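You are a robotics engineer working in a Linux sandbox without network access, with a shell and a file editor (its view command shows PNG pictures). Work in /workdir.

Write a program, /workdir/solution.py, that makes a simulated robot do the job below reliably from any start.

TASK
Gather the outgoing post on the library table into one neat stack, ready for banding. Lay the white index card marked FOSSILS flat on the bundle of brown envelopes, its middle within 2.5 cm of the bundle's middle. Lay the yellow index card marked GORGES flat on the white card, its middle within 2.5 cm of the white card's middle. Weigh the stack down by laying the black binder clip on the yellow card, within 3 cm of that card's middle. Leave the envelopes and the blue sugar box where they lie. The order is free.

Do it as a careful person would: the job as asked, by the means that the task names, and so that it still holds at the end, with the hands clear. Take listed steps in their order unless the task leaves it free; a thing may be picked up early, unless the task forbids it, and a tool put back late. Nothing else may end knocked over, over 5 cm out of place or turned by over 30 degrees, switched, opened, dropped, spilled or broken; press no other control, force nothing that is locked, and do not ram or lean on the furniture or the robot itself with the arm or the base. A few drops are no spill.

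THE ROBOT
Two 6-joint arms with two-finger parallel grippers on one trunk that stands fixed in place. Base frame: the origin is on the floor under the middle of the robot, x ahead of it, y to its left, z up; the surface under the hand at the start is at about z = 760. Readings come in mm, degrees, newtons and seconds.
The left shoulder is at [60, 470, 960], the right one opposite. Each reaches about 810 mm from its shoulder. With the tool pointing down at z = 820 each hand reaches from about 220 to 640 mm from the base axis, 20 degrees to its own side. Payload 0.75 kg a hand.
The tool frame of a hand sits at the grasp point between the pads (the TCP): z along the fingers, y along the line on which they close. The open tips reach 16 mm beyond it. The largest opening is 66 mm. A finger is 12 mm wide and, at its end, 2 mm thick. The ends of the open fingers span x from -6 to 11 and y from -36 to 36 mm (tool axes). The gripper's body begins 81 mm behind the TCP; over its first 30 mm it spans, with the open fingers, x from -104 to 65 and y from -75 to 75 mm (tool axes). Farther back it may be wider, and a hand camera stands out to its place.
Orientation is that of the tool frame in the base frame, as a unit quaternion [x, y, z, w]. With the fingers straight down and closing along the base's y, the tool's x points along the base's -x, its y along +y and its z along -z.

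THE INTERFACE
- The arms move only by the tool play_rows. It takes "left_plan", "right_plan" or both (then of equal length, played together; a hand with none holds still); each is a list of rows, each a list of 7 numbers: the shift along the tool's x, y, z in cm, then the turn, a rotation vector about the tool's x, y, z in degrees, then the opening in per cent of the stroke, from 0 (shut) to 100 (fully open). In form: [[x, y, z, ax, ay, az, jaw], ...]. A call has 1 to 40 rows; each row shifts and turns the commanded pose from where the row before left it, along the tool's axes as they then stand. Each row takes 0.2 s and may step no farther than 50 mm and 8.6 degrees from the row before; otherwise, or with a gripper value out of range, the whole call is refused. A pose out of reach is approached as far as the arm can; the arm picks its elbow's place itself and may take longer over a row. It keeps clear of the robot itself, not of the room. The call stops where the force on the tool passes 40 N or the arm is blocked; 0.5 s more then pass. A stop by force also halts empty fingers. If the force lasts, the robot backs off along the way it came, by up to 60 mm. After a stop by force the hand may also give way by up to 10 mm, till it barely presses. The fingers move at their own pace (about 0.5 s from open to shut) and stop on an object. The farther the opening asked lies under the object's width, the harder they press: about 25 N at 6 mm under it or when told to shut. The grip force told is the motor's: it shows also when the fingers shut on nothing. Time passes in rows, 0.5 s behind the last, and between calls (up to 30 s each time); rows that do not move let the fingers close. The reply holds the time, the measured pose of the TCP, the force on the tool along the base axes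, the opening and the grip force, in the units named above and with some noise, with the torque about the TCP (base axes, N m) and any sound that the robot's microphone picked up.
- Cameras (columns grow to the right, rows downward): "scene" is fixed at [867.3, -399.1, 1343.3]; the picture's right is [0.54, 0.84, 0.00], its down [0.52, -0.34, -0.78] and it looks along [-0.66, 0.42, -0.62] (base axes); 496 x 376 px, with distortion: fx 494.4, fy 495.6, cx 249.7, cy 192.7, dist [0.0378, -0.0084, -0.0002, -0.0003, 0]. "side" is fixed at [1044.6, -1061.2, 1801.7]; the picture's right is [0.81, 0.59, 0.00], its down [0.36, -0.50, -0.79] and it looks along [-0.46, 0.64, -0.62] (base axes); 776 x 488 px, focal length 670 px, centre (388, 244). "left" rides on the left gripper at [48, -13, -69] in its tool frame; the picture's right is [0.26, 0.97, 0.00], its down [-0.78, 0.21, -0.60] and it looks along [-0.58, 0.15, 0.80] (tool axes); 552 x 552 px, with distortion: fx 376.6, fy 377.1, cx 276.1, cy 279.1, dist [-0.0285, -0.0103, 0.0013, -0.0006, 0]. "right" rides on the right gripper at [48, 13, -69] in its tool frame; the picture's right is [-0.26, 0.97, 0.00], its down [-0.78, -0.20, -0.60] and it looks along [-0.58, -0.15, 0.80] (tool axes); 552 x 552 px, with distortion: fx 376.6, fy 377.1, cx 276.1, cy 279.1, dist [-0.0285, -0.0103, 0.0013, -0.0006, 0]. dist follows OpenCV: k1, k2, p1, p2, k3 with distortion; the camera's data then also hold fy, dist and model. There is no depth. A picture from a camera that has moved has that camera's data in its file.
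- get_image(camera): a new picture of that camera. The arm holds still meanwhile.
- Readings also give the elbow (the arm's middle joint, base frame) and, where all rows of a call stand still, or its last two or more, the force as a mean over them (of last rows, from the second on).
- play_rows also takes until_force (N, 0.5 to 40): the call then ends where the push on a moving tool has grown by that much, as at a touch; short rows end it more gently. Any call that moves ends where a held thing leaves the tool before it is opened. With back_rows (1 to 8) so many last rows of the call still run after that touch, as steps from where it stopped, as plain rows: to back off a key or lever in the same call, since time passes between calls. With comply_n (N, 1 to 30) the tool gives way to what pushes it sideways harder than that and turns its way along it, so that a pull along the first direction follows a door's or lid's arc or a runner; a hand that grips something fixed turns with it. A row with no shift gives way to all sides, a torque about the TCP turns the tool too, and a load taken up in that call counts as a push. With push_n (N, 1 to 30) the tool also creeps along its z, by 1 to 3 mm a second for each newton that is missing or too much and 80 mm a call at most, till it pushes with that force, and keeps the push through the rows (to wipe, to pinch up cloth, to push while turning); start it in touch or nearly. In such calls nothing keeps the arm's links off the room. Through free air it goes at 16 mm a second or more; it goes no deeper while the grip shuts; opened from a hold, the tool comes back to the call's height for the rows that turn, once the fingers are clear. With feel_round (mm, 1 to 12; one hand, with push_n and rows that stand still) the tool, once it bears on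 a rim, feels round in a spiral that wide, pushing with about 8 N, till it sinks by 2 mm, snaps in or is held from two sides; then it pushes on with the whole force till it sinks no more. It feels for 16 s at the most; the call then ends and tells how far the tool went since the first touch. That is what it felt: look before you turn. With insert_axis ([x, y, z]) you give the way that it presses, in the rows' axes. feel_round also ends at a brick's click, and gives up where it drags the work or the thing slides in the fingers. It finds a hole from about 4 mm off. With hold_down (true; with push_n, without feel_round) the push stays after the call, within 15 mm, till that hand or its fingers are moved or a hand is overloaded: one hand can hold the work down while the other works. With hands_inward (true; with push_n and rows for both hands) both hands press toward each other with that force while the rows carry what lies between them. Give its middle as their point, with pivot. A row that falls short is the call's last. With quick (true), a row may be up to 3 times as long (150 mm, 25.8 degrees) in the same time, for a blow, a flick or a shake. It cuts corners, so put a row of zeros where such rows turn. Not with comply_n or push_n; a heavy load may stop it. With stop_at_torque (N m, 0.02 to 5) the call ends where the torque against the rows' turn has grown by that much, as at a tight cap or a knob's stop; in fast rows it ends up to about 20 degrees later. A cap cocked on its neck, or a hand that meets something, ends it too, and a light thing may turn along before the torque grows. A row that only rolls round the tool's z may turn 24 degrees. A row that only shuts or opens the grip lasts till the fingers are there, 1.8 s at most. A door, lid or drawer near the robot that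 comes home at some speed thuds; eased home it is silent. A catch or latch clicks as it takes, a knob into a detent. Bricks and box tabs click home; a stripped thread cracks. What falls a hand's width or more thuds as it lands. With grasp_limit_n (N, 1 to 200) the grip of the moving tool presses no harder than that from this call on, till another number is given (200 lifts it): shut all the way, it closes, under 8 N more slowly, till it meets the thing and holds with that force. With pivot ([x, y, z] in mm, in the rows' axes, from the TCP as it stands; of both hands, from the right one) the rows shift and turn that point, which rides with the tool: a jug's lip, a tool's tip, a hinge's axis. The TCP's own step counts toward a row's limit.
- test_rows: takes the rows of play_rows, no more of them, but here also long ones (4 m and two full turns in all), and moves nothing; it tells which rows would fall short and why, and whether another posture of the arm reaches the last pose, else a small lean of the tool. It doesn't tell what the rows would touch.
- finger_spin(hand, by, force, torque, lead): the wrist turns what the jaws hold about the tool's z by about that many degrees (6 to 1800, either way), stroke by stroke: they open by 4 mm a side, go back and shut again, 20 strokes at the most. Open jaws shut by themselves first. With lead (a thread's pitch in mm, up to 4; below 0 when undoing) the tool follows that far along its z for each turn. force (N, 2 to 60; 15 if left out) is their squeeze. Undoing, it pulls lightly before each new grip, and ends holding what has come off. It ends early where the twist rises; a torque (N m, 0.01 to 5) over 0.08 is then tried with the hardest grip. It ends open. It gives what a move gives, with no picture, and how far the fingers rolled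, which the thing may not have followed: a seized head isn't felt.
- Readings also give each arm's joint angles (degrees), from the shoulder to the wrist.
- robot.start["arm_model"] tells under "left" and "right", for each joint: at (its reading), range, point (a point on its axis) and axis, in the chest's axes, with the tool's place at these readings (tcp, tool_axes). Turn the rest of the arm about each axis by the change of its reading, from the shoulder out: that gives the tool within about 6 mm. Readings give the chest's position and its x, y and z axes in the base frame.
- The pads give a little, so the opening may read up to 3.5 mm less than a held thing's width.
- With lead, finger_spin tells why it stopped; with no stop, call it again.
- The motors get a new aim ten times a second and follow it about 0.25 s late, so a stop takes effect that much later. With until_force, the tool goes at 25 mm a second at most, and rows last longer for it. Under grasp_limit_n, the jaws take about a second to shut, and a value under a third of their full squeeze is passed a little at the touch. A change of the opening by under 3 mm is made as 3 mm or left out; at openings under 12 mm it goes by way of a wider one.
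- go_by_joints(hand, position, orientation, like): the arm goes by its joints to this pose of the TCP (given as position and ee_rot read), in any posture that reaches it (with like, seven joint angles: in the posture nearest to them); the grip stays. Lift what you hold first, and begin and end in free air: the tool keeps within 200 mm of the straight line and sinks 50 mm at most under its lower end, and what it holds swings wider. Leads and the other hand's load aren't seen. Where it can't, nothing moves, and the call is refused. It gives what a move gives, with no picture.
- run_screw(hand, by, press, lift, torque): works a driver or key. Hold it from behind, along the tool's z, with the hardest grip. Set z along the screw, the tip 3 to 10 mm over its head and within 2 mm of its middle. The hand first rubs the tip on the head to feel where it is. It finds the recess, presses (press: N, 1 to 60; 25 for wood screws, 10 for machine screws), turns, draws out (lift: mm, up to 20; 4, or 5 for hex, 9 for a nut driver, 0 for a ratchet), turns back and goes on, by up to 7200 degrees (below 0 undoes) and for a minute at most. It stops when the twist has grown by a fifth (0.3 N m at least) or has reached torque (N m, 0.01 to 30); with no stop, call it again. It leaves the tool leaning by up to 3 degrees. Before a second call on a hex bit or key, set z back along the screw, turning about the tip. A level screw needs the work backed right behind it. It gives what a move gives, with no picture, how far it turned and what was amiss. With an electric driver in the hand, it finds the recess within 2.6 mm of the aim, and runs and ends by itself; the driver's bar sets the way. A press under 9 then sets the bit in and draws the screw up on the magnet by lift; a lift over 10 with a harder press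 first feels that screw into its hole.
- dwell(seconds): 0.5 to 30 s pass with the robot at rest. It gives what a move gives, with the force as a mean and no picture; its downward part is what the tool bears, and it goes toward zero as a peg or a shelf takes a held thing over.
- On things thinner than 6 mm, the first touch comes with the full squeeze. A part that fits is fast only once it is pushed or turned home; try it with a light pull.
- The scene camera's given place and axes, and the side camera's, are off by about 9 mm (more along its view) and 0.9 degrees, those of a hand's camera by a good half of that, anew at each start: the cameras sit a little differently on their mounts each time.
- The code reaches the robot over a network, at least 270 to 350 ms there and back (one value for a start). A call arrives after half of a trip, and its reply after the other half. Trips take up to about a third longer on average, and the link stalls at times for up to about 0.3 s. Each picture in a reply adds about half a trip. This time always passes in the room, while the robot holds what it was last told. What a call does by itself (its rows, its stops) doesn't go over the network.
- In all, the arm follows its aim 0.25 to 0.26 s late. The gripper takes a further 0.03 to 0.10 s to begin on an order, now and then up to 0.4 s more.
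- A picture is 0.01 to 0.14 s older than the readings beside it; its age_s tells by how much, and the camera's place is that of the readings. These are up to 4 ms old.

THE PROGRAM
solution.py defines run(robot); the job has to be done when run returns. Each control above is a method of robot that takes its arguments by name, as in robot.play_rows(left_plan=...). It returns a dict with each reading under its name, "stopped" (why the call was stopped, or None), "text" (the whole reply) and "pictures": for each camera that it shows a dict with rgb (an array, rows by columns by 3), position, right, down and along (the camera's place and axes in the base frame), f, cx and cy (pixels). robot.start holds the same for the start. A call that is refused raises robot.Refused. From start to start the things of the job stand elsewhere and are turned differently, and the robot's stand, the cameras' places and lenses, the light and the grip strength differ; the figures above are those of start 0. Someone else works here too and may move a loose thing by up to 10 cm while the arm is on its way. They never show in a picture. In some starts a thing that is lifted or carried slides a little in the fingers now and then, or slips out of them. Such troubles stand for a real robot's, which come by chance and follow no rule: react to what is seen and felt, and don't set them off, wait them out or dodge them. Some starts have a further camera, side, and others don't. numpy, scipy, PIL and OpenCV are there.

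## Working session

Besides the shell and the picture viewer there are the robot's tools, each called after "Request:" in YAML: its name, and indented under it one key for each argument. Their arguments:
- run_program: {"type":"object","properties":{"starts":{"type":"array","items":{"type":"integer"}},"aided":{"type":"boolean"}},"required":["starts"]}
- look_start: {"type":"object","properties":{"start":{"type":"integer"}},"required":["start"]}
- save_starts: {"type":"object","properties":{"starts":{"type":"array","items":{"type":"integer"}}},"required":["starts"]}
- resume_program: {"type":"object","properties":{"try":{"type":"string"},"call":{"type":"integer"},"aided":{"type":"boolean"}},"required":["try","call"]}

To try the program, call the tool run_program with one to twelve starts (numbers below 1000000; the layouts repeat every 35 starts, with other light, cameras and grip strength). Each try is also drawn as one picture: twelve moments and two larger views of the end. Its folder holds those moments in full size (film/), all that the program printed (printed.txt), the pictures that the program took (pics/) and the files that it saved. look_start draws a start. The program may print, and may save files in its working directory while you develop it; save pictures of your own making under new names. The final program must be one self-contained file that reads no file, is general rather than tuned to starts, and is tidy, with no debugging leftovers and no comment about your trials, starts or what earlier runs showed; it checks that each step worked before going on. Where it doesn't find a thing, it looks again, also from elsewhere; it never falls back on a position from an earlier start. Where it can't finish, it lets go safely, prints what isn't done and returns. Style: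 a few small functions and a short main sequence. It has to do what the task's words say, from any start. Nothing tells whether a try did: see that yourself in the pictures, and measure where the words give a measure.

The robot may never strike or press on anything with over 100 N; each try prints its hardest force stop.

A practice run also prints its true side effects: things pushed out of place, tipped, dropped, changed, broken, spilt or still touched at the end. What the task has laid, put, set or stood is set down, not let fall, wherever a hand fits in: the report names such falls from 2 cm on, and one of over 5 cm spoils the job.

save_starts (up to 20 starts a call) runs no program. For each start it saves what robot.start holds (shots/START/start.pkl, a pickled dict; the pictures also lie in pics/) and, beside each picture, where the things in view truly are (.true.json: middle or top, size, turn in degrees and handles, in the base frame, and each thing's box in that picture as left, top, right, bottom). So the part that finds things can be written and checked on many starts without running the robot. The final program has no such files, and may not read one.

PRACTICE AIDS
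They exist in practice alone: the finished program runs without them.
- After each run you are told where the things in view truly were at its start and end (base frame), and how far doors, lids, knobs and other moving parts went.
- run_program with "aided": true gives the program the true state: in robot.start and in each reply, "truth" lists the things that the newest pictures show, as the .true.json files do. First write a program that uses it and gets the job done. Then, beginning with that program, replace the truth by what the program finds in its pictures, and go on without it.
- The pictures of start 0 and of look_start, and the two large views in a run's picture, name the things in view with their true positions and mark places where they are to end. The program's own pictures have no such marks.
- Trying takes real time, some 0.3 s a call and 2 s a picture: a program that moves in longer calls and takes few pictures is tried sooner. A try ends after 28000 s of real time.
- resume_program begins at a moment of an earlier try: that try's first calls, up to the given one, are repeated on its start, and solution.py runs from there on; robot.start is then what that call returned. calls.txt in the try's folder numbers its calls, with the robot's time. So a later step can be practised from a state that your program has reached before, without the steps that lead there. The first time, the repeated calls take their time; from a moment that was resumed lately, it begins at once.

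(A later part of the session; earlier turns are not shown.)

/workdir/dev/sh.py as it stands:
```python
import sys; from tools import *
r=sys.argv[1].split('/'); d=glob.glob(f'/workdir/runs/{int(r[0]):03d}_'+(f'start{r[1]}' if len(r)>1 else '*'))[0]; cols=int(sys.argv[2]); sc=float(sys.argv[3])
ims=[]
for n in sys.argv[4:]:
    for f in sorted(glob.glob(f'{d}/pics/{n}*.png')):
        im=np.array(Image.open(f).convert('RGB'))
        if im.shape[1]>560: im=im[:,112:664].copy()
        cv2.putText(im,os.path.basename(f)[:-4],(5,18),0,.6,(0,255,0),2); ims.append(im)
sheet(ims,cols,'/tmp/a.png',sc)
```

Request:
run_program:
  starts: [287,288,297,299,303,305,282,283,284,293,302,308]

```text
start 287: the program ran to its end; ended at 122 s after 77 calls; force stops 0; side effects: none; picture: runs/026_start287/film.png
truly, at the start (base frame, mm): index card middle [420.0, 207.0, 815.0], turned 0.0 degrees; bundle of envelopes middle [345.0, -145.0, 767.0], turned -65.0 degrees; index card middle [420.0, 117.0, 815.0], turned 0.0 degrees; binder clip middle [253.0, 84.0, 768.0], turned 14.0 degrees; sugar box middle [433.0, 172.0, 787.0], turned -90.0 degrees; mug middle [590.0, -260.0, 807.0], turned -70.0 degrees; eraser middle [530.0, 392.0, 766.0], turned -90.0 degrees; kitchen scale tare button middle [694.0, 35.0, 779.0], slid to -0.0 (shut 0.0, open 2.0); teaspoon middle [490.0, -370.0, 767.0], turned -85.0 degrees; milk jug middle [750.0, -110.0, 810.0], turned 90.0 degrees
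truly, at the end (base frame, mm): index card middle [346.0, -146.0, 775.0], turned 86.0 degrees; bundle of envelopes middle [345.0, -145.0, 767.0], turned -65.0 degrees; index card middle [348.0, -146.0, 778.0], turned 86.0 degrees; binder clip middle [346.0, -130.0, 787.0], turned 15.0 degrees; teaspoon middle [490.0, -370.0, 767.0], turned -85.0 degrees; eraser middle [530.0, 392.0, 766.0], turned -90.0 degrees; sugar box middle [433.0, 172.0, 787.0], turned -90.0 degrees; mug middle [590.0, -260.0, 807.0], turned -70.0 degrees; book middle [560.0, -580.0, 775.0], turned -179.0 degrees; mug middle [640.0, -400.0, 807.0], turned -120.0 degrees
truly, parts that move: kitchen scale tare button slides from 0 (shut) to 2 (open) mm: -0 at the start, -0 to -0 on the way, -0 at the end; kettle switch turns from 0 (shut) to 14 (open) degrees: 0 at the start, 0 to 0 on the way, 0 at the end
The stack is complete.

start 288: the program ran to its end; ended at 125 s after 83 calls; force stops 0; side effects: none; picture: runs/026_start288/film.png
truly, at the start (base frame, mm): index card middle [470.0, 140.0, 815.0], turned 0.0 degrees; bundle of envelopes middle [349.0, -125.0, 767.0], turned -16.0 degrees; index card middle [470.0, 50.0, 815.0], turned 0.0 degrees; binder clip middle [351.0, 14.0, 768.0], turned -57.0 degrees; sugar box middle [483.0, 105.0, 787.0], turned -90.0 degrees; eraser middle [580.0, 325.0, 766.0], turned -90.0 degrees; mug middle [640.0, -210.0, 807.0], turned -70.0 degrees; teaspoon middle [540.0, -320.0, 767.0], turned -85.0 degrees
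truly, at the end (base frame, mm): index card middle [347.0, -123.0, 775.0], turned -37.0 degrees; bundle of envelopes middle [345.0, -122.0, 767.0], turned -16.0 degrees; index card middle [347.0, -120.0, 778.0], turned -38.0 degrees; binder clip middle [360.0, -114.0, 787.0], turned -57.0 degrees; teaspoon middle [540.0, -320.0, 767.0], turned -85.0 degrees; eraser middle [580.0, 325.0, 766.0], turned -90.0 degrees
truly, parts that move: kitchen scale tare button slides from 0 (shut) to 2 (open) mm: -0 at the start, -0 to -0 on the way, -0 at the end; kettle switch turns from 0 (shut) to 14 (open) degrees: 0 at the start, 0 to 0 on the way, 0 at the end
The stack is complete.

start 297: the program ran to its end; ended at 162 s after 102 calls; force stops 0; side effects: none; picture: runs/026_start297/film.png
truly, at the start (base frame, mm): index card middle [419.0, 195.0, 815.0], turned 0.0 degrees; bundle of envelopes middle [407.0, -123.0, 767.0], turned -99.0 degrees; index card middle [419.0, 105.0, 815.0], turned 0.0 degrees; binder clip middle [318.0, 166.0, 768.0], turned 89.0 degrees; sugar box middle [432.0, 160.0, 787.0], turned -90.0 degrees; eraser middle [530.0, 380.0, 766.0], turned -90.0 degrees; mug middle [640.0, -310.0, 807.0], turned -70.0 degrees; kitchen scale tare button middle [744.0, -15.0, 779.0], slid to -0.0 (shut 0.0, open 2.0); ink pad middle [800.0, 230.0, 768.0], turned -90.0 degrees
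truly, at the end (base frame, mm): index card middle [408.0, -129.0, 775.0], turned -89.0 degrees; bundle of envelopes middle [407.0, -123.0, 767.0], turned -99.0 degrees; index card middle [407.0, -132.0, 778.0], turned -89.0 degrees; binder clip middle [394.0, -136.0, 787.0], turned 106.0 degrees; eraser middle [530.0, 380.0, 766.0], turned -90.0 degrees; teaspoon middle [540.0, -420.0, 767.0], turned -85.0 degrees; sugar box middle [432.0, 160.0, 787.0], turned -90.0 degrees; mug middle [640.0, -310.0, 807.0], turned -70.0 degrees
truly, parts that move: kitchen scale tare button slides from 0 (shut) to 2 (open) mm: -0 at the start, -0 to -0 on the way, -0 at the end; kettle switch turns from 0 (shut) to 14 (open) degrees: 0 at the start, 0 to 0 on the way, 0 at the end
The stack is complete.

start 299: the program ran to its end; ended at 111 s after 73 calls; force stops 0; side effects: none; picture: runs/026_start299/film.png
truly, at the start (base frame, mm): index card middle [385.0, 145.0, 815.0], turned 0.0 degrees; bundle of envelopes middle [360.0, -124.0, 767.0], turned 144.0 degrees; index card middle [385.0, 55.0, 815.0], turned 0.0 degrees; binder clip middle [288.0, 62.0, 768.0], turned -90.0 degrees; sugar box middle [398.0, 110.0, 787.0], turned -90.0 degrees; eraser middle [496.0, 330.0, 766.0], turned -90.0 degrees; ink pad middle [750.0, 180.0, 768.0], turned -90.0 degrees
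truly, at the end (base frame, mm): index card middle [357.0, -122.0, 775.0], turned -68.0 degrees; bundle of envelopes middle [360.0, -124.0, 767.0], turned 144.0 degrees; index card middle [356.0, -119.0, 778.0], turned -69.0 degrees; binder clip middle [371.0, -120.0, 787.0], turned -91.0 degrees; teaspoon middle [490.0, -470.0, 767.0], turned -85.0 degrees; eraser middle [496.0, 330.0, 766.0], turned -90.0 degrees; mug middle [590.0, -360.0, 807.0], turned -70.0 degrees; sugar box middle [398.0, 110.0, 787.0], turned -90.0 degrees; book middle [570.0, 560.0, 775.0], turned 38.0 degrees; mug middle [640.0, -500.0, 807.0], turned -120.0 degrees
truly, parts that move: kitchen scale tare button slides from 0 (shut) to 2 (open) mm: -0 at the start, -0 to -0 on the way, -0 at the end; kettle switch turns from 0 (shut) to 14 (open) degrees: 0 at the start, 0 to 0 on the way, 0 at the end
The stack is complete.

start 303: the program ran to its end; ended at 129 s after 81 calls; force stops 0; side effects: none; picture: runs/026_start303/film.png
truly, at the start (base frame, mm): index card middle [420.0, 124.0, 815.0], turned 0.0 degrees; bundle of envelopes middle [317.0, -173.0, 767.0], turned 166.0 degrees; index card middle [420.0, 34.0, 815.0], turned 0.0 degrees; binder clip middle [252.0, 87.0, 768.0], turned -138.0 degrees; sugar box middle [433.0, 89.0, 787.0], turned -90.0 degrees; mug middle [590.0, -260.0, 807.0], turned -70.0 degrees; teaspoon middle [490.0, -370.0, 767.0], turned -85.0 degrees; eraser middle [530.0, 309.0, 766.0], turned -90.0 degrees; mug middle [640.0, -400.0, 807.0], turned -120.0 degrees; kettle switch middle [717.0, -281.0, 798.0], turned to 0.0 degrees (shut 0.0, open 14.0); milk jug middle [750.0, -110.0, 810.0], turned 90.0 degrees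; kitchen scale tare button middle [694.0, 35.0, 779.0], slid to -0.0 (shut 0.0, open 2.0)
truly, at the end (base frame, mm): index card middle [322.0, -172.0, 775.0], turned 47.0 degrees; bundle of envelopes middle [317.0, -173.0, 767.0], turned 166.0 degrees; index card middle [324.0, -172.0, 778.0], turned 48.0 degrees; binder clip middle [334.0, -184.0, 787.0], turned -138.0 degrees; teaspoon middle [490.0, -370.0, 767.0], turned -85.0 degrees; eraser middle [530.0, 309.0, 766.0], turned -90.0 degrees; mug middle [590.0, -260.0, 807.0], turned -70.0 degrees; book middle [560.0, -580.0, 775.0], turned -179.0 degrees; mug middle [640.0, -400.0, 807.0], turned -120.0 degrees; sugar box middle [433.0, 89.0, 787.0], turned -90.0 degrees
truly, parts that move: kettle switch turns from 0 (shut) to 14 (open) degrees: 0 at the start, 0 to 0 on the way, 0 at the end; kitchen scale tare button slides from 0 (shut) to 2 (open) mm: -0 at the start, -0 to -0 on the way, -0 at the end
The stack is complete.

start 305: the program ran to its end; ended at 121 s after 78 calls; force stops 0; side effects: none; picture: runs/026_start305/film.png
truly, at the start (base frame, mm): index card middle [364.0, 95.0, 815.0], turned 0.0 degrees; bundle of envelopes middle [341.0, -177.0, 767.0], turned -121.0 degrees; index card middle [364.0, 5.0, 815.0], turned 0.0 degrees; binder clip middle [253.0, 42.0, 768.0], turned 36.0 degrees; eraser middle [474.0, 280.0, 766.0], turned -90.0 degrees; sugar box middle [377.0, 60.0, 787.0], turned -90.0 degrees; book middle [570.0, 510.0, 775.0], turned 38.0 degrees; mug middle [590.0, -410.0, 807.0], turned -70.0 degrees; ink pad middle [750.0, 130.0, 768.0], turned -90.0 degrees; kitchen scale tare button middle [694.0, -115.0, 779.0], slid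 to -0.0 (shut 0.0, open 2.0); milk jug middle [750.0, -260.0, 810.0], turned 90.0 degrees; teaspoon middle [490.0, -520.0, 767.0], turned -85.0 degrees
truly, at the end (base frame, mm): index card middle [341.0, -177.0, 775.0], turned 59.0 degrees; bundle of envelopes middle [341.0, -177.0, 767.0], turned -121.0 degrees; index card middle [342.0, -176.0, 778.0], turned 50.0 degrees; binder clip middle [333.0, -163.0, 787.0], turned 37.0 degrees; eraser middle [474.0, 280.0, 766.0], turned -90.0 degrees; teaspoon middle [490.0, -520.0, 767.0], turned -85.0 degrees; mug middle [590.0, -410.0, 807.0], turned -70.0 degrees; book middle [570.0, 510.0, 775.0], turned 38.0 degrees
truly, parts that move: kitchen scale tare button slides from 0 (shut) to 2 (open) mm: -0 at the start, -0 to -0 on the way, -0 at the end; kettle switch turns from 0 (shut) to 14 (open) degrees: 0 at the start, 0 to 0 on the way, 0 at the end
The stack is complete.

start 282: the program ran to its end; ended at 118 s after 76 calls; force stops 0; side effects: none; picture: runs/026_start282/film.png
truly, at the start (base frame, mm): index card middle [420.0, 172.0, 815.0], turned 0.0 degrees; bundle of envelopes middle [369.0, -114.0, 767.0], turned -8.0 degrees; index card middle [420.0, 82.0, 815.0], turned 0.0 degrees; binder clip middle [318.0, 9.0, 768.0], turned -168.0 degrees; sugar box middle [433.0, 137.0, 787.0], turned -90.0 degrees; eraser middle [530.0, 357.0, 766.0], turned -90.0 degrees; mug middle [590.0, -260.0, 807.0], turned -70.0 degrees; teaspoon middle [490.0, -370.0, 767.0], turned -85.0 degrees
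truly, at the end (base frame, mm): index card middle [372.0, -115.0, 775.0], turned 23.0 degrees; bundle of envelopes middle [369.0, -114.0, 767.0], turned -8.0 degrees; index card middle [375.0, -114.0, 778.0], turned 23.0 degrees; binder clip middle [379.0, -128.0, 787.0], turned -169.0 degrees; teaspoon middle [490.0, -370.0, 767.0], turned -85.0 degrees; eraser middle [530.0, 357.0, 766.0], turned -90.0 degrees; sugar box middle [433.0, 137.0, 787.0], turned -90.0 degrees; mug middle [590.0, -260.0, 807.0], turned -70.0 degrees; book middle [560.0, -580.0, 775.0], turned -179.0 degrees
truly, parts that move: kitchen scale tare button slides from 0 (shut) to 2 (open) mm: -0 at the start, -0 to -0 on the way, -0 at the end; kettle switch turns from 0 (shut) to 14 (open) degrees: 0 at the start, 0 to 0 on the way, 0 at the end
The stack is complete.

start 283: the program ran to its end; ended at 127 s after 79 calls; force stops 0; side effects: none; picture: runs/026_start283/film.png
truly, at the start (base frame, mm): index card middle [420.0, 186.0, 815.0], turned 0.0 degrees; bundle of envelopes middle [452.0, -146.0, 767.0], turned 77.0 degrees; index card middle [420.0, 96.0, 815.0], turned 0.0 degrees; binder clip middle [388.0, 30.0, 768.0], turned -80.0 degrees; sugar box middle [433.0, 151.0, 787.0], turned -90.0 degrees; eraser middle [530.0, 371.0, 766.0], turned -90.0 degrees; ink pad middle [750.0, 180.0, 768.0], turned -90.0 degrees; book middle [570.0, 560.0, 775.0], turned 38.0 degrees
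truly, at the end (base frame, mm): index card middle [452.0, -155.0, 775.0], turned -92.0 degrees; bundle of envelopes middle [452.0, -146.0, 767.0], turned 77.0 degrees; index card middle [453.0, -156.0, 778.0], turned -91.0 degrees; binder clip middle [467.0, -151.0, 787.0], turned -79.0 degrees; teaspoon middle [490.0, -470.0, 767.0], turned -85.0 degrees; eraser middle [530.0, 371.0, 766.0], turned -90.0 degrees; mug middle [590.0, -360.0, 807.0], turned -70.0 degrees; sugar box middle [433.0, 151.0, 787.0], turned -90.0 degrees; book middle [570.0, 560.0, 775.0], turned 38.0 degrees
truly, parts that move: kitchen scale tare button slides from 0 (shut) to 2 (open) mm: -0 at the start, -0 to -0 on the way, -0 at the end; kettle switch turns from 0 (shut) to 14 (open) degrees: 0 at the start, 0 to 0 on the way, 0 at the end
The stack is complete.

start 284: the program ran to its end; ended at 138 s after 88 calls; force stops 0; side effects: none; picture: runs/026_start284/film.png
truly, at the start (base frame, mm): index card middle [470.0, 119.0, 815.0], turned 0.0 degrees; bundle of envelopes middle [349.0, -183.0, 767.0], turned 135.0 degrees; index card middle [470.0, 29.0, 815.0], turned 0.0 degrees; binder clip middle [369.0, 40.0, 768.0], turned 59.0 degrees; sugar box middle [483.0, 84.0, 787.0], turned -90.0 degrees; eraser middle [580.0, 304.0, 766.0], turned -90.0 degrees; mug middle [640.0, -210.0, 807.0], turned -70.0 degrees; teaspoon middle [540.0, -320.0, 767.0], turned -85.0 degrees; kitchen scale tare button middle [744.0, 85.0, 779.0], slid to -0.0 (shut 0.0, open 2.0)
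truly, at the end (base frame, mm): index card middle [348.0, -177.0, 775.0], turned 115.0 degrees; bundle of envelopes middle [349.0, -183.0, 767.0], turned 135.0 degrees; index card middle [351.0, -176.0, 778.0], turned 115.0 degrees; binder clip middle [344.0, -163.0, 787.0], turned 31.0 degrees; teaspoon middle [540.0, -320.0, 767.0], turned -85.0 degrees; eraser middle [580.0, 304.0, 766.0], turned -90.0 degrees; book middle [610.0, -530.0, 775.0], turned -179.0 degrees
truly, parts that move: kitchen scale tare button slides from 0 (shut) to 2 (open) mm: -0 at the start, -0 to -0 on the way, -0 at the end; kettle switch turns from 0 (shut) to 14 (open) degrees: 0 at the start, 0 to 0 on the way, 0 at the end
Trouble: the clip is not where it was
The stack is complete.

start 293: the program ran to its end; ended at 117 s after 78 calls; force stops 0; side effects: none; picture: runs/026_start293/film.png
truly, at the start (base frame, mm): index card middle [420.0, 124.0, 815.0], turned 0.0 degrees; bundle of envelopes middle [344.0, -182.0, 767.0], turned -172.0 degrees; index card middle [420.0, 34.0, 815.0], turned 0.0 degrees; binder clip middle [346.0, 71.0, 768.0], turned 1.0 degrees; eraser middle [530.0, 309.0, 766.0], turned -90.0 degrees; sugar box middle [433.0, 89.0, 787.0], turned -90.0 degrees; mug middle [590.0, -260.0, 807.0], turned -70.0 degrees; ink pad middle [750.0, 280.0, 768.0], turned -90.0 degrees; kitchen scale tare button middle [694.0, 35.0, 779.0], slid to -0.0 (shut 0.0, open 2.0); teaspoon middle [490.0, -370.0, 767.0], turned -85.0 degrees; kitchen scale middle [780.0, 90.0, 769.0], turned -90.0 degrees
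truly, at the end (base frame, mm): index card middle [344.0, -182.0, 775.0], turned 29.0 degrees; bundle of envelopes middle [344.0, -182.0, 767.0], turned -172.0 degrees; index card middle [349.0, -181.0, 778.0], turned 27.0 degrees; binder clip middle [348.0, -158.0, 787.0], turned -5.0 degrees; teaspoon middle [490.0, -370.0, 767.0], turned -85.0 degrees; eraser middle [530.0, 309.0, 766.0], turned -90.0 degrees; mug middle [590.0, -260.0, 807.0], turned -70.0 degrees; book middle [560.0, -580.0, 775.0], turned -179.0 degrees; mug middle [640.0, -400.0, 807.0], turned -120.0 degrees; sugar box middle [433.0, 89.0, 787.0], turned -90.0 degrees
truly, parts that move: kitchen scale tare button slides from 0 (shut) to 2 (open) mm: -0 at the start, -0 to -0 on the way, -0 at the end; kettle switch turns from 0 (shut) to 14 (open) degrees: 0 at the start, 0 to 0 on the way, 0 at the end
The stack is complete.

start 302: the program ran to its end; ended at 123 s after 83 calls; force stops 0; side effects: none; picture: runs/026_start302/film.png
truly, at the start (base frame, mm): index card middle [470.0, 177.0, 815.0], turned 0.0 degrees; bundle of envelopes middle [471.0, -146.0, 767.0], turned 67.0 degrees; index card middle [470.0, 87.0, 815.0], turned 0.0 degrees; binder clip middle [270.0, -51.0, 768.0], turned 33.0 degrees; sugar box middle [483.0, 142.0, 787.0], turned -90.0 degrees; eraser middle [580.0, 362.0, 766.0], turned -90.0 degrees; book middle [620.0, 510.0, 775.0], turned 38.0 degrees; wax tin middle [560.0, 670.0, 770.0], turned -90.0 degrees
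truly, at the end (base frame, mm): index card middle [473.0, -151.0, 775.0], turned -94.0 degrees; bundle of envelopes middle [471.0, -146.0, 767.0], turned 67.0 degrees; index card middle [472.0, -158.0, 778.0], turned -92.0 degrees; binder clip middle [462.0, -144.0, 787.0], turned 28.0 degrees; eraser middle [580.0, 362.0, 766.0], turned -90.0 degrees; teaspoon middle [540.0, -520.0, 767.0], turned -85.0 degrees; sugar box middle [483.0, 142.0, 787.0], turned -90.0 degrees; mug middle [640.0, -410.0, 807.0], turned -70.0 degrees
truly, parts that move: kitchen scale tare button slides from 0 (shut) to 2 (open) mm: -0 at the start, -0 to -0 on the way, -0 at the end; kettle switch turns from 0 (shut) to 14 (open) degrees: 0 at the start, 0 to 0 on the way, 0 at the end
The stack is complete.

start 308: the program ran to its end; ended at 140 s after 87 calls; force stops 0; side effects: none; picture: runs/026_start308/film.png
truly, at the start (base frame, mm): index card middle [420.0, 103.0, 815.0], turned 0.0 degrees; bundle of envelopes middle [324.0, -180.0, 767.0], turned 134.0 degrees; index card middle [420.0, 13.0, 815.0], turned 0.0 degrees; binder clip middle [235.0, -12.0, 768.0], turned 41.0 degrees; eraser middle [530.0, 288.0, 766.0], turned -90.0 degrees; sugar box middle [433.0, 68.0, 787.0], turned -90.0 degrees; ink pad middle [750.0, 280.0, 768.0], turned -90.0 degrees; mug middle [590.0, -260.0, 807.0], turned -70.0 degrees; kitchen scale tare button middle [694.0, 35.0, 779.0], slid to -0.0 (shut 0.0, open 2.0); teaspoon middle [490.0, -370.0, 767.0], turned -85.0 degrees; kitchen scale middle [780.0, 90.0, 769.0], turned -90.0 degrees
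truly, at the end (base frame, mm): index card middle [327.0, -178.0, 775.0], turned 113.0 degrees; bundle of envelopes middle [324.0, -180.0, 767.0], turned 134.0 degrees; index card middle [329.0, -176.0, 778.0], turned 111.0 degrees; binder clip middle [321.0, -161.0, 787.0], turned 29.0 degrees; teaspoon middle [490.0, -370.0, 767.0], turned -85.0 degrees; eraser middle [530.0, 288.0, 766.0], turned -90.0 degrees; mug middle [590.0, -260.0, 807.0], turned -70.0 degrees; book middle [560.0, -580.0, 775.0], turned -179.0 degrees; mug middle [640.0, -400.0, 807.0], turned -120.0 degrees
truly, parts that move: kitchen scale tare button slides from 0 (shut) to 2 (open) mm: -0 at the start, -0 to -0 on the way, -0 at the end; kettle switch turns from 0 (shut) to 14 (open) degrees: 0 at the start, 0 to 0 on the way, 0 at the end
Trouble: stopped in row 5 (right hand): the held thing left the tool; the commanded pose is now the measured one
The stack is complete.
```

View /workdir/runs/026_start308/film.png

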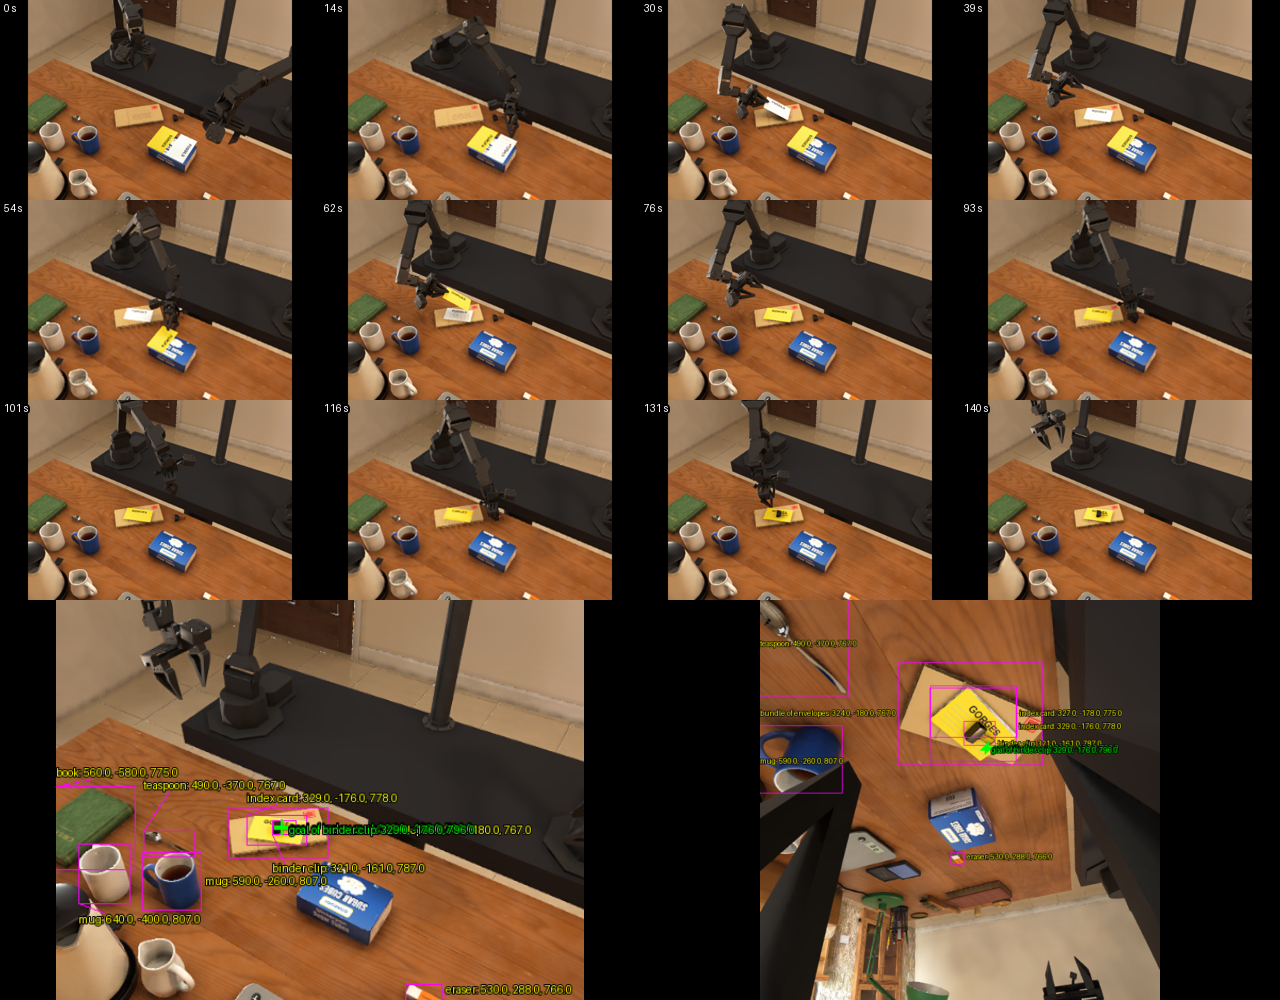

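```bash
cd /workdir/runs/026_start308; ls; cat printed.txt; ls pics/*.png | sed 's/pics.//; s/.png//' | tr '\n' ' '; echo; sed -n '52,90p' calls.txt | tr '\n' ';'
```

```text
calls.txt
film
film.png
pics
printed.txt
solution.py
Trouble: stopped in row 5 (right hand): the held thing left the tool; the commanded pose is now the measured one
The stack is complete.
000_left 000_right 000_scene 000_side 004_right 007_right 013_scene 014_side 015_left 017_scene 018_side 019_left 026_scene 027_side 028_right 029_left 032_right 034_right 041_scene 042_side 043_left 045_scene 046_side 047_left 054_scene 055_side 056_right 057_left 060_right 063_right 071_scene 072_side 073_right 074_left 077_right 079_right 085_scene 086_right 093_scene 094_side 095_right 096_left 098_scene 099_side 100_right 101_left 
52 89.6 s play_rows;53 90.6 s play_rows;54 90.9 s get_image;55 93.0 s play_rows;56 95.1 s play_rows;57 97.3 s play_rows;58 98.9 s play_rows;59 101.1 s play_rows;60 101.4 s get_image;61 102.2 s get_image;62 102.9 s get_image;63 103.6 s get_image;64 109.2 s go_by_joints;65 109.6 s get_image;66 112.0 s play_rows;67 112.3 s get_image;68 114.2 s play_rows;69 116.1 s play_rows;70 117.9 s play_rows;71 120.4 s play_rows;72 120.8 s get_image;73 121.4 s get_image;74 123.7 s play_rows;75 124.9 s play_rows;76 126.3 s play_rows;77 128.6 s play_rows;78 130.8 s play_rows;79 131.1 s get_image;80 132.0 s get_image;81 132.9 s get_image;82 133.8 s get_image;83 136.5 s go_by_joints;84 136.8 s get_image;85 137.7 s get_image;86 138.5 s get_image;87 139.6 s get_image;
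```

```bash
cd /workdir/dev; python3 sh.py 26/308 5 0.5 060 063 073 079 086; cp /tmp/a.png /tmp/b.png; python3 - <<'EOF'
import glob,cv2,numpy as np
from PIL import Image
ims=[]
for d in sorted(glob.glob('/workdir/runs/02[56]_start*')):
    f=sorted(glob.glob(d+'/pics/*_side.png'))[-1]
    im=np.array(Image.open(f).convert('RGB')).astype(int)
    r,g,b=im.transpose(2,0,1)
    m=((g-b)>0.74*np.maximum(r-b,8))&(r-b>110)&(g>130)&(r>0.85*g)
    m=cv2.blur(m.astype(np.float32),(31,31)); y,x=np.unravel_index(m.argmax(),m.shape)
    p=np.pad(im,((80,80),(80,80),(0,0)))[y+10:y+150,x+0:x+160].astype(np.uint8)
    p=cv2.resize(p,None,fx=1.4,fy=1.4,interpolation=cv2.INTER_CUBIC); cv2.putText(p,d[-3:],(4,16),0,.55,(0,255,0),2); ims.append(p)
Image.fromarray(np.vstack([np.hstack(ims[i:i+6]) for i in range(0,24,6)])).save('/tmp/ends.png')
EOF
```

```text
(no output)
```

View /tmp/b.png

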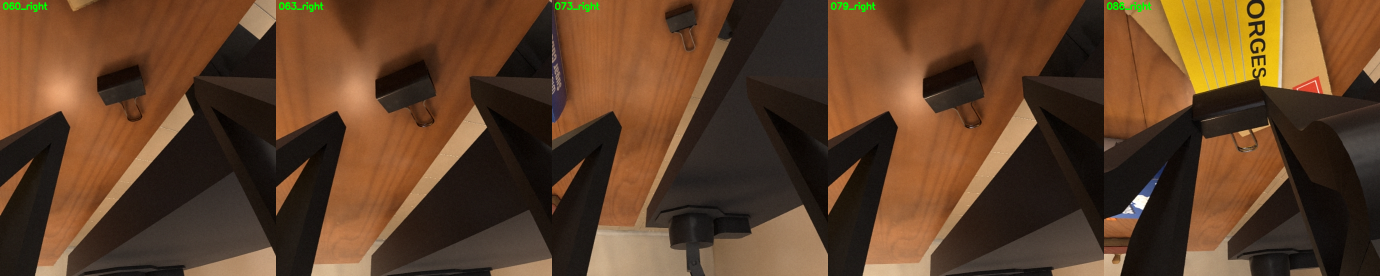

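View /tmp/ends.png

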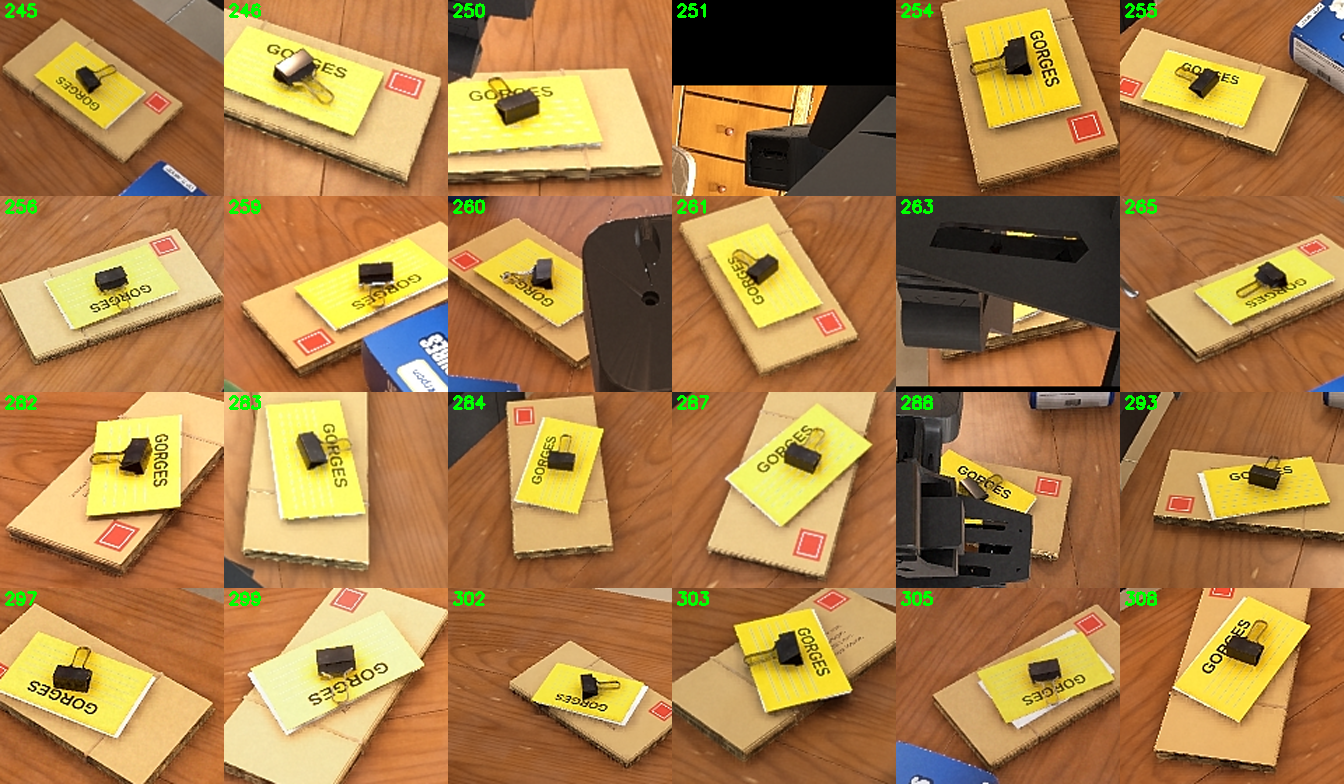

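Request:
run_program:
  starts: [327,336,339,341,342,344,345,346,347,348,349]

```text
start 327: the program ran to its end; ended at 121 s after 78 calls; force stops 0; side effects: none; picture: runs/027_start327/film.png
truly, at the start (base frame, mm): index card middle [420.0, 212.0, 815.0], turned 0.0 degrees; bundle of envelopes middle [329.0, -100.0, 767.0], turned 147.0 degrees; index card middle [420.0, 122.0, 815.0], turned 0.0 degrees; binder clip middle [253.0, 87.0, 768.0], turned -41.0 degrees; sugar box middle [433.0, 177.0, 787.0], turned -90.0 degrees; eraser middle [530.0, 397.0, 766.0], turned -90.0 degrees; kitchen scale tare button middle [694.0, -65.0, 779.0], slid to -0.0 (shut 0.0, open 2.0); book middle [570.0, 560.0, 775.0], turned 38.0 degrees; mug middle [590.0, -360.0, 807.0], turned -70.0 degrees; ink pad middle [750.0, 180.0, 768.0], turned -90.0 degrees
truly, at the end (base frame, mm): index card middle [324.0, -99.0, 775.0], turned -33.0 degrees; bundle of envelopes middle [325.0, -97.0, 767.0], turned 147.0 degrees; index card middle [324.0, -98.0, 778.0], turned -35.0 degrees; binder clip middle [324.0, -83.0, 787.0], turned -12.0 degrees; teaspoon middle [490.0, -470.0, 767.0], turned -85.0 degrees; eraser middle [530.0, 397.0, 766.0], turned -90.0 degrees; sugar box middle [433.0, 177.0, 787.0], turned -90.0 degrees; mug middle [590.0, -360.0, 807.0], turned -70.0 degrees; book middle [570.0, 560.0, 775.0], turned 38.0 degrees
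truly, parts that move: kitchen scale tare button slides from 0 (shut) to 2 (open) mm: -0 at the start, -0 to -0 on the way, -0 at the end
The stack is complete.

start 336: the program ran to its end; ended at 137 s after 83 calls; force stops 0; side effects: none; picture: runs/027_start336/film.png
truly, at the start (base frame, mm): index card middle [420.0, 177.0, 815.0], turned 0.0 degrees; bundle of envelopes middle [319.0, -118.0, 767.0], turned 55.0 degrees; index card middle [420.0, 87.0, 815.0], turned 0.0 degrees; binder clip middle [340.0, 94.0, 768.0], turned -168.0 degrees; sugar box middle [433.0, 142.0, 787.0], turned -90.0 degrees; eraser middle [530.0, 362.0, 766.0], turned -90.0 degrees; mug middle [590.0, -160.0, 807.0], turned -70.0 degrees; kitchen scale tare button middle [694.0, 135.0, 779.0], slid to -0.0 (shut 0.0, open 2.0); teaspoon middle [490.0, -270.0, 767.0], turned -85.0 degrees
truly, at the end (base frame, mm): index card middle [320.0, -117.0, 775.0], turned 56.0 degrees; bundle of envelopes middle [319.0, -118.0, 767.0], turned 55.0 degrees; index card middle [321.0, -116.0, 778.0], turned 56.0 degrees; binder clip middle [321.0, -131.0, 787.0], turned 178.0 degrees; teaspoon middle [490.0, -270.0, 767.0], turned -85.0 degrees; eraser middle [530.0, 362.0, 766.0], turned -90.0 degrees; book middle [560.0, -480.0, 775.0], turned -179.0 degrees; sugar box middle [434.0, 142.0, 787.0], turned -90.0 degrees
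truly, parts that move: kitchen scale tare button slides from 0 (shut) to 2 (open) mm: -0 at the start, -0 to -0 on the way, -0 at the end; kettle switch turns from 0 (shut) to 14 (open) degrees: 0 at the start, 0 to 0 on the way, 0 at the end
The stack is complete.

start 339: the program ran to its end; ended at 138 s after 92 calls; force stops 0; side effects: none; picture: runs/027_start339/film.png
truly, at the start (base frame, mm): index card middle [420.0, 114.0, 815.0], turned 0.0 degrees; bundle of envelopes middle [334.0, -138.0, 767.0], turned -143.0 degrees; index card middle [420.0, 24.0, 815.0], turned 0.0 degrees; binder clip middle [266.0, 55.0, 768.0], turned 92.0 degrees; sugar box middle [433.0, 79.0, 787.0], turned -90.0 degrees; mug middle [590.0, -260.0, 807.0], turned -70.0 degrees; eraser middle [530.0, 299.0, 766.0], turned -90.0 degrees; teaspoon middle [490.0, -370.0, 767.0], turned -85.0 degrees; mug middle [640.0, -400.0, 807.0], turned -120.0 degrees; kettle switch middle [717.0, -281.0, 798.0], turned to 0.0 degrees (shut 0.0, open 14.0); milk jug middle [750.0, -110.0, 810.0], turned 90.0 degrees; ink pad middle [750.0, 280.0, 768.0], turned -90.0 degrees
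truly, at the end (base frame, mm): index card middle [335.0, -139.0, 775.0], turned 36.0 degrees; bundle of envelopes middle [334.0, -138.0, 767.0], turned -143.0 degrees; index card middle [336.0, -139.0, 778.0], turned 37.0 degrees; binder clip middle [313.0, -138.0, 787.0], turned 92.0 degrees; teaspoon middle [490.0, -370.0, 767.0], turned -85.0 degrees; eraser middle [530.0, 299.0, 766.0], turned -90.0 degrees; mug middle [590.0, -260.0, 807.0], turned -70.0 degrees; book middle [560.0, -580.0, 775.0], turned -179.0 degrees; mug middle [640.0, -400.0, 807.0], turned -120.0 degrees
truly, parts that move: kettle switch turns from 0 (shut) to 14 (open) degrees: 0 at the start, 0 to 0 on the way, 0 at the end; kitchen scale tare button slides from 0 (shut) to 2 (open) mm: -0 at the start, -0 to -0 on the way, -0 at the end
Trouble: the clip is not where it was
The stack is complete.

start 341: the program ran to its end; ended at 120 s after 85 calls; force stops 0; side effects: none; picture: runs/027_start341/film.png
truly, at the start (base frame, mm): index card middle [470.0, 47.0, 815.0], turned 0.0 degrees; bundle of envelopes middle [498.0, -206.0, 767.0], turned -39.0 degrees; index card middle [470.0, -43.0, 815.0], turned 0.0 degrees; binder clip middle [300.0, -2.0, 768.0], turned -111.0 degrees; sugar box middle [483.0, 12.0, 787.0], turned -90.0 degrees; eraser middle [580.0, 232.0, 766.0], turned -90.0 degrees; book middle [620.0, 410.0, 775.0], turned 38.0 degrees; ink pad middle [800.0, 30.0, 768.0], turned -90.0 degrees
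truly, at the end (base frame, mm): index card middle [498.0, -207.0, 775.0], turned -38.0 degrees; bundle of envelopes middle [498.0, -206.0, 767.0], turned -39.0 degrees; index card middle [499.0, -208.0, 778.0], turned -38.0 degrees; binder clip middle [511.0, -213.0, 787.0], turned -110.0 degrees; wax tin middle [560.0, 570.0, 770.0], turned -90.0 degrees; book middle [620.0, 410.0, 775.0], turned 38.0 degrees; mug middle [640.0, -510.0, 807.0], turned -70.0 degrees
truly, parts that move: kitchen scale tare button slides from 0 (shut) to 2 (open) mm: -0 at the start, -0 to -0 on the way, -0 at the end; kettle switch turns from 0 (shut) to 14 (open) degrees: 0 at the start, 0 to 0 on the way, 0 at the end
The stack is complete.

start 342: the program ran to its end; ended at 119 s after 76 calls; force stops 0; side effects: none; picture: runs/027_start342/film.png
truly, at the start (base frame, mm): index card middle [420.0, 135.0, 815.0], turned 0.0 degrees; bundle of envelopes middle [338.0, -167.0, 767.0], turned -97.0 degrees; index card middle [420.0, 45.0, 815.0], turned 0.0 degrees; binder clip middle [257.0, 51.0, 768.0], turned 145.0 degrees; sugar box middle [433.0, 100.0, 787.0], turned -90.0 degrees; eraser middle [530.0, 320.0, 766.0], turned -90.0 degrees; book middle [570.0, 460.0, 775.0], turned 38.0 degrees; kitchen scale tare button middle [694.0, -165.0, 779.0], slid to -0.0 (shut 0.0, open 2.0); mug middle [590.0, -460.0, 807.0], turned -70.0 degrees; ink pad middle [750.0, 80.0, 768.0], turned -90.0 degrees; kitchen scale middle [780.0, -110.0, 769.0], turned -90.0 degrees; milk jug middle [750.0, -310.0, 810.0], turned 90.0 degrees
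truly, at the end (base frame, mm): index card middle [338.0, -168.0, 775.0], turned 83.0 degrees; bundle of envelopes middle [338.0, -167.0, 767.0], turned -97.0 degrees; index card middle [339.0, -169.0, 778.0], turned 84.0 degrees; binder clip middle [321.0, -171.0, 787.0], turned 99.0 degrees; eraser middle [530.0, 320.0, 766.0], turned -90.0 degrees; mug middle [590.0, -460.0, 807.0], turned -70.0 degrees; teaspoon middle [490.0, -570.0, 767.0], turned -85.0 degrees; book middle [570.0, 460.0, 775.0], turned 38.0 degrees; wax tin middle [510.0, 620.0, 770.0], turned -90.0 degrees; sugar box middle [433.0, 100.0, 787.0], turned -90.0 degrees
truly, parts that move: kitchen scale tare button slides from 0 (shut) to 2 (open) mm: -0 at the start, -0 to -0 on the way, -0 at the end; kettle switch turns from 0 (shut) to 14 (open) degrees: 0 at the start, 0 to 0 on the way, 0 at the end
The stack is complete.

start 344: the program ran to its end; ended at 116 s after 80 calls; force stops 0; side effects: none; picture: runs/027_start344/film.png
truly, at the start (base frame, mm): index card middle [420.0, 112.0, 815.0], turned 0.0 degrees; bundle of envelopes middle [419.0, -182.0, 767.0], turned -7.0 degrees; index card middle [420.0, 22.0, 815.0], turned 0.0 degrees; binder clip middle [293.0, -34.0, 768.0], turned 94.0 degrees; sugar box middle [433.0, 77.0, 787.0], turned -90.0 degrees; eraser middle [530.0, 297.0, 766.0], turned -90.0 degrees; kitchen scale tare button middle [694.0, -165.0, 779.0], slid to -0.0 (shut 0.0, open 2.0); book middle [570.0, 460.0, 775.0], turned 38.0 degrees
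truly, at the end (base frame, mm): index card middle [421.0, -182.0, 775.0], turned -7.0 degrees; bundle of envelopes middle [419.0, -182.0, 767.0], turned -7.0 degrees; index card middle [422.0, -181.0, 778.0], turned -6.0 degrees; binder clip middle [407.0, -185.0, 787.0], turned 95.0 degrees; mug middle [590.0, -460.0, 807.0], turned -70.0 degrees; eraser middle [530.0, 297.0, 766.0], turned -90.0 degrees; teaspoon middle [490.0, -570.0, 767.0], turned -85.0 degrees; book middle [570.0, 460.0, 775.0], turned 38.0 degrees; wax tin middle [510.0, 620.0, 770.0], turned -90.0 degrees
truly, parts that move: kitchen scale tare button slides from 0 (shut) to 2 (open) mm: -0 at the start, -0 to -0 on the way, -0 at the end; kettle switch turns from 0 (shut) to 14 (open) degrees: 0 at the start, 0 to 0 on the way, 0 at the end
The stack is complete.

start 345: the program ran to its end; ended at 121 s after 82 calls; force stops 0; side effects: none; picture: runs/027_start345/film.png
truly, at the start (base frame, mm): index card middle [470.0, 102.0, 815.0], turned 0.0 degrees; bundle of envelopes middle [429.0, -209.0, 767.0], turned 171.0 degrees; index card middle [470.0, 12.0, 815.0], turned 0.0 degrees; binder clip middle [308.0, 46.0, 768.0], turned -180.0 degrees; sugar box middle [483.0, 67.0, 787.0], turned -90.0 degrees; eraser middle [580.0, 287.0, 766.0], turned -90.0 degrees; mug middle [640.0, -360.0, 807.0], turned -70.0 degrees; ink pad middle [800.0, 180.0, 768.0], turned -90.0 degrees
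truly, at the end (base frame, mm): index card middle [429.0, -209.0, 775.0], turned -10.0 degrees; bundle of envelopes middle [429.0, -209.0, 767.0], turned 171.0 degrees; index card middle [428.0, -209.0, 778.0], turned -10.0 degrees; binder clip middle [428.0, -225.0, 787.0], turned -179.0 degrees; teaspoon middle [540.0, -470.0, 767.0], turned -85.0 degrees; mug middle [640.0, -360.0, 807.0], turned -70.0 degrees; eraser middle [580.0, 287.0, 766.0], turned -90.0 degrees
truly, parts that move: kitchen scale tare button slides from 0 (shut) to 2 (open) mm: -0 at the start, -0 to -0 on the way, -0 at the end; kettle switch turns from 0 (shut) to 14 (open) degrees: 0 at the start, 0 to 0 on the way, 0 at the end
The stack is complete.

start 346: the program ran to its end; ended at 117 s after 80 calls; force stops 0; side effects: none; picture: runs/027_start346/film.png
truly, at the start (base frame, mm): index card middle [470.0, 163.0, 815.0], turned 0.0 degrees; bundle of envelopes middle [334.0, -104.0, 767.0], turned 17.0 degrees; index card middle [470.0, 73.0, 815.0], turned 0.0 degrees; binder clip middle [262.0, 47.0, 768.0], turned 101.0 degrees; sugar box middle [483.0, 128.0, 787.0], turned -90.0 degrees; eraser middle [580.0, 348.0, 766.0], turned -90.0 degrees; book middle [620.0, 510.0, 775.0], turned 38.0 degrees
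truly, at the end (base frame, mm): index card middle [334.0, -105.0, 775.0], turned 37.0 degrees; bundle of envelopes middle [334.0, -104.0, 767.0], turned 17.0 degrees; index card middle [335.0, -104.0, 778.0], turned 38.0 degrees; binder clip middle [321.0, -106.0, 787.0], turned 102.0 degrees; teaspoon middle [540.0, -520.0, 767.0], turned -85.0 degrees; eraser middle [580.0, 348.0, 766.0], turned -90.0 degrees; mug middle [640.0, -410.0, 807.0], turned -70.0 degrees; sugar box middle [483.0, 128.0, 787.0], turned -90.0 degrees
truly, parts that move: kitchen scale tare button slides from 0 (shut) to 2 (open) mm: -0 at the start, -0 to -0 on the way, -0 at the end
The stack is complete.

start 347: the program ran to its end; ended at 111 s after 76 calls; force stops 0; side effects: none; picture: runs/027_start347/film.png
truly, at the start (base frame, mm): index card middle [470.0, 135.0, 815.0], turned 0.0 degrees; bundle of envelopes middle [338.0, -134.0, 767.0], turned 138.0 degrees; index card middle [470.0, 45.0, 815.0], turned 0.0 degrees; binder clip middle [313.0, 96.0, 768.0], turned 71.0 degrees; sugar box middle [483.0, 100.0, 787.0], turned -90.0 degrees; eraser middle [580.0, 320.0, 766.0], turned -90.0 degrees
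truly, at the end (base frame, mm): index card middle [331.0, -128.0, 775.0], turned -44.0 degrees; bundle of envelopes middle [334.0, -130.0, 767.0], turned 138.0 degrees; index card middle [330.0, -126.0, 778.0], turned -45.0 degrees; binder clip middle [317.0, -113.0, 787.0], turned 41.0 degrees; teaspoon middle [540.0, -320.0, 767.0], turned -85.0 degrees; eraser middle [580.0, 320.0, 766.0], turned -90.0 degrees; book middle [610.0, -530.0, 775.0], turned -179.0 degrees
truly, parts that move: kitchen scale tare button slides from 0 (shut) to 2 (open) mm: -0 at the start, -0 to -0 on the way, -0 at the end; kettle switch turns from 0 (shut) to 14 (open) degrees: 0 at the start, 0 to 0 on the way, 0 at the end
The stack is complete.

start 348: the program ran to its end; ended at 118 s after 80 calls; force stops 0; side effects: none; picture: runs/027_start348/film.png
truly, at the start (base frame, mm): index card middle [420.0, 127.0, 815.0], turned 0.0 degrees; bundle of envelopes middle [442.0, -202.0, 767.0], turned 15.0 degrees; index card middle [420.0, 37.0, 815.0], turned 0.0 degrees; binder clip middle [318.0, -5.0, 768.0], turned -109.0 degrees; sugar box middle [433.0, 92.0, 787.0], turned -90.0 degrees; eraser middle [530.0, 312.0, 766.0], turned -90.0 degrees; ink pad middle [750.0, 130.0, 768.0], turned -90.0 degrees; book middle [570.0, 510.0, 775.0], turned 38.0 degrees; mug middle [590.0, -410.0, 807.0], turned -70.0 degrees
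truly, at the end (base frame, mm): index card middle [445.0, -203.0, 775.0], turned 17.0 degrees; bundle of envelopes middle [442.0, -202.0, 767.0], turned 15.0 degrees; index card middle [447.0, -203.0, 778.0], turned 18.0 degrees; binder clip middle [460.0, -207.0, 787.0], turned -109.0 degrees; teaspoon middle [490.0, -520.0, 767.0], turned -85.0 degrees; mug middle [590.0, -410.0, 807.0], turned -70.0 degrees; eraser middle [530.0, 312.0, 766.0], turned -90.0 degrees; book middle [570.0, 510.0, 775.0], turned 38.0 degrees
truly, parts that move: kitchen scale tare button slides from 0 (shut) to 2 (open) mm: -0 at the start, -0 to -0 on the way, -0 at the end; kettle switch turns from 0 (shut) to 14 (open) degrees: 0 at the start, 0 to 0 on the way, 0 at the end
The stack is complete.

start 349: the program ran to its end; ended at 146 s after 97 calls; force stops 0; side effects: binder clip tipped; picture: runs/027_start349/film.png
truly, at the start (base frame, mm): index card middle [470.0, 136.0, 815.0], turned 0.0 degrees; bundle of envelopes middle [479.0, -225.0, 767.0], turned 139.0 degrees; index card middle [470.0, 46.0, 815.0], turned 0.0 degrees; binder clip middle [293.0, 108.0, 768.0], turned 75.0 degrees; eraser middle [580.0, 321.0, 766.0], turned -90.0 degrees; sugar box middle [483.0, 101.0, 787.0], turned -90.0 degrees; book middle [620.0, 460.0, 775.0], turned 38.0 degrees; wax tin middle [560.0, 620.0, 770.0], turned -90.0 degrees
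truly, at the end (base frame, mm): index card middle [478.0, -224.0, 775.0], turned -41.0 degrees; bundle of envelopes middle [479.0, -225.0, 767.0], turned 139.0 degrees; index card middle [481.0, -220.0, 778.0], turned -41.0 degrees; binder clip middle [494.0, -216.0, 781.0], turned 98.0 degrees; eraser middle [580.0, 321.0, 766.0], turned -90.0 degrees; teaspoon middle [540.0, -570.0, 767.0], turned -85.0 degrees; mug middle [640.0, -460.0, 807.0], turned -70.0 degrees; book middle [620.0, 460.0, 775.0], turned 38.0 degrees
truly, parts that move: kitchen scale tare button slides from 0 (shut) to 2 (open) mm: -0 at the start, -0 to -0 on the way, -0 at the end; kettle switch turns from 0 (shut) to 14 (open) degrees: 0 at the start, 0 to 0 on the way, 0 at the end
Trouble: stopped in row 1 (right hand): the held thing left the tool; the commanded pose is now the measured one
The stack is complete.
```

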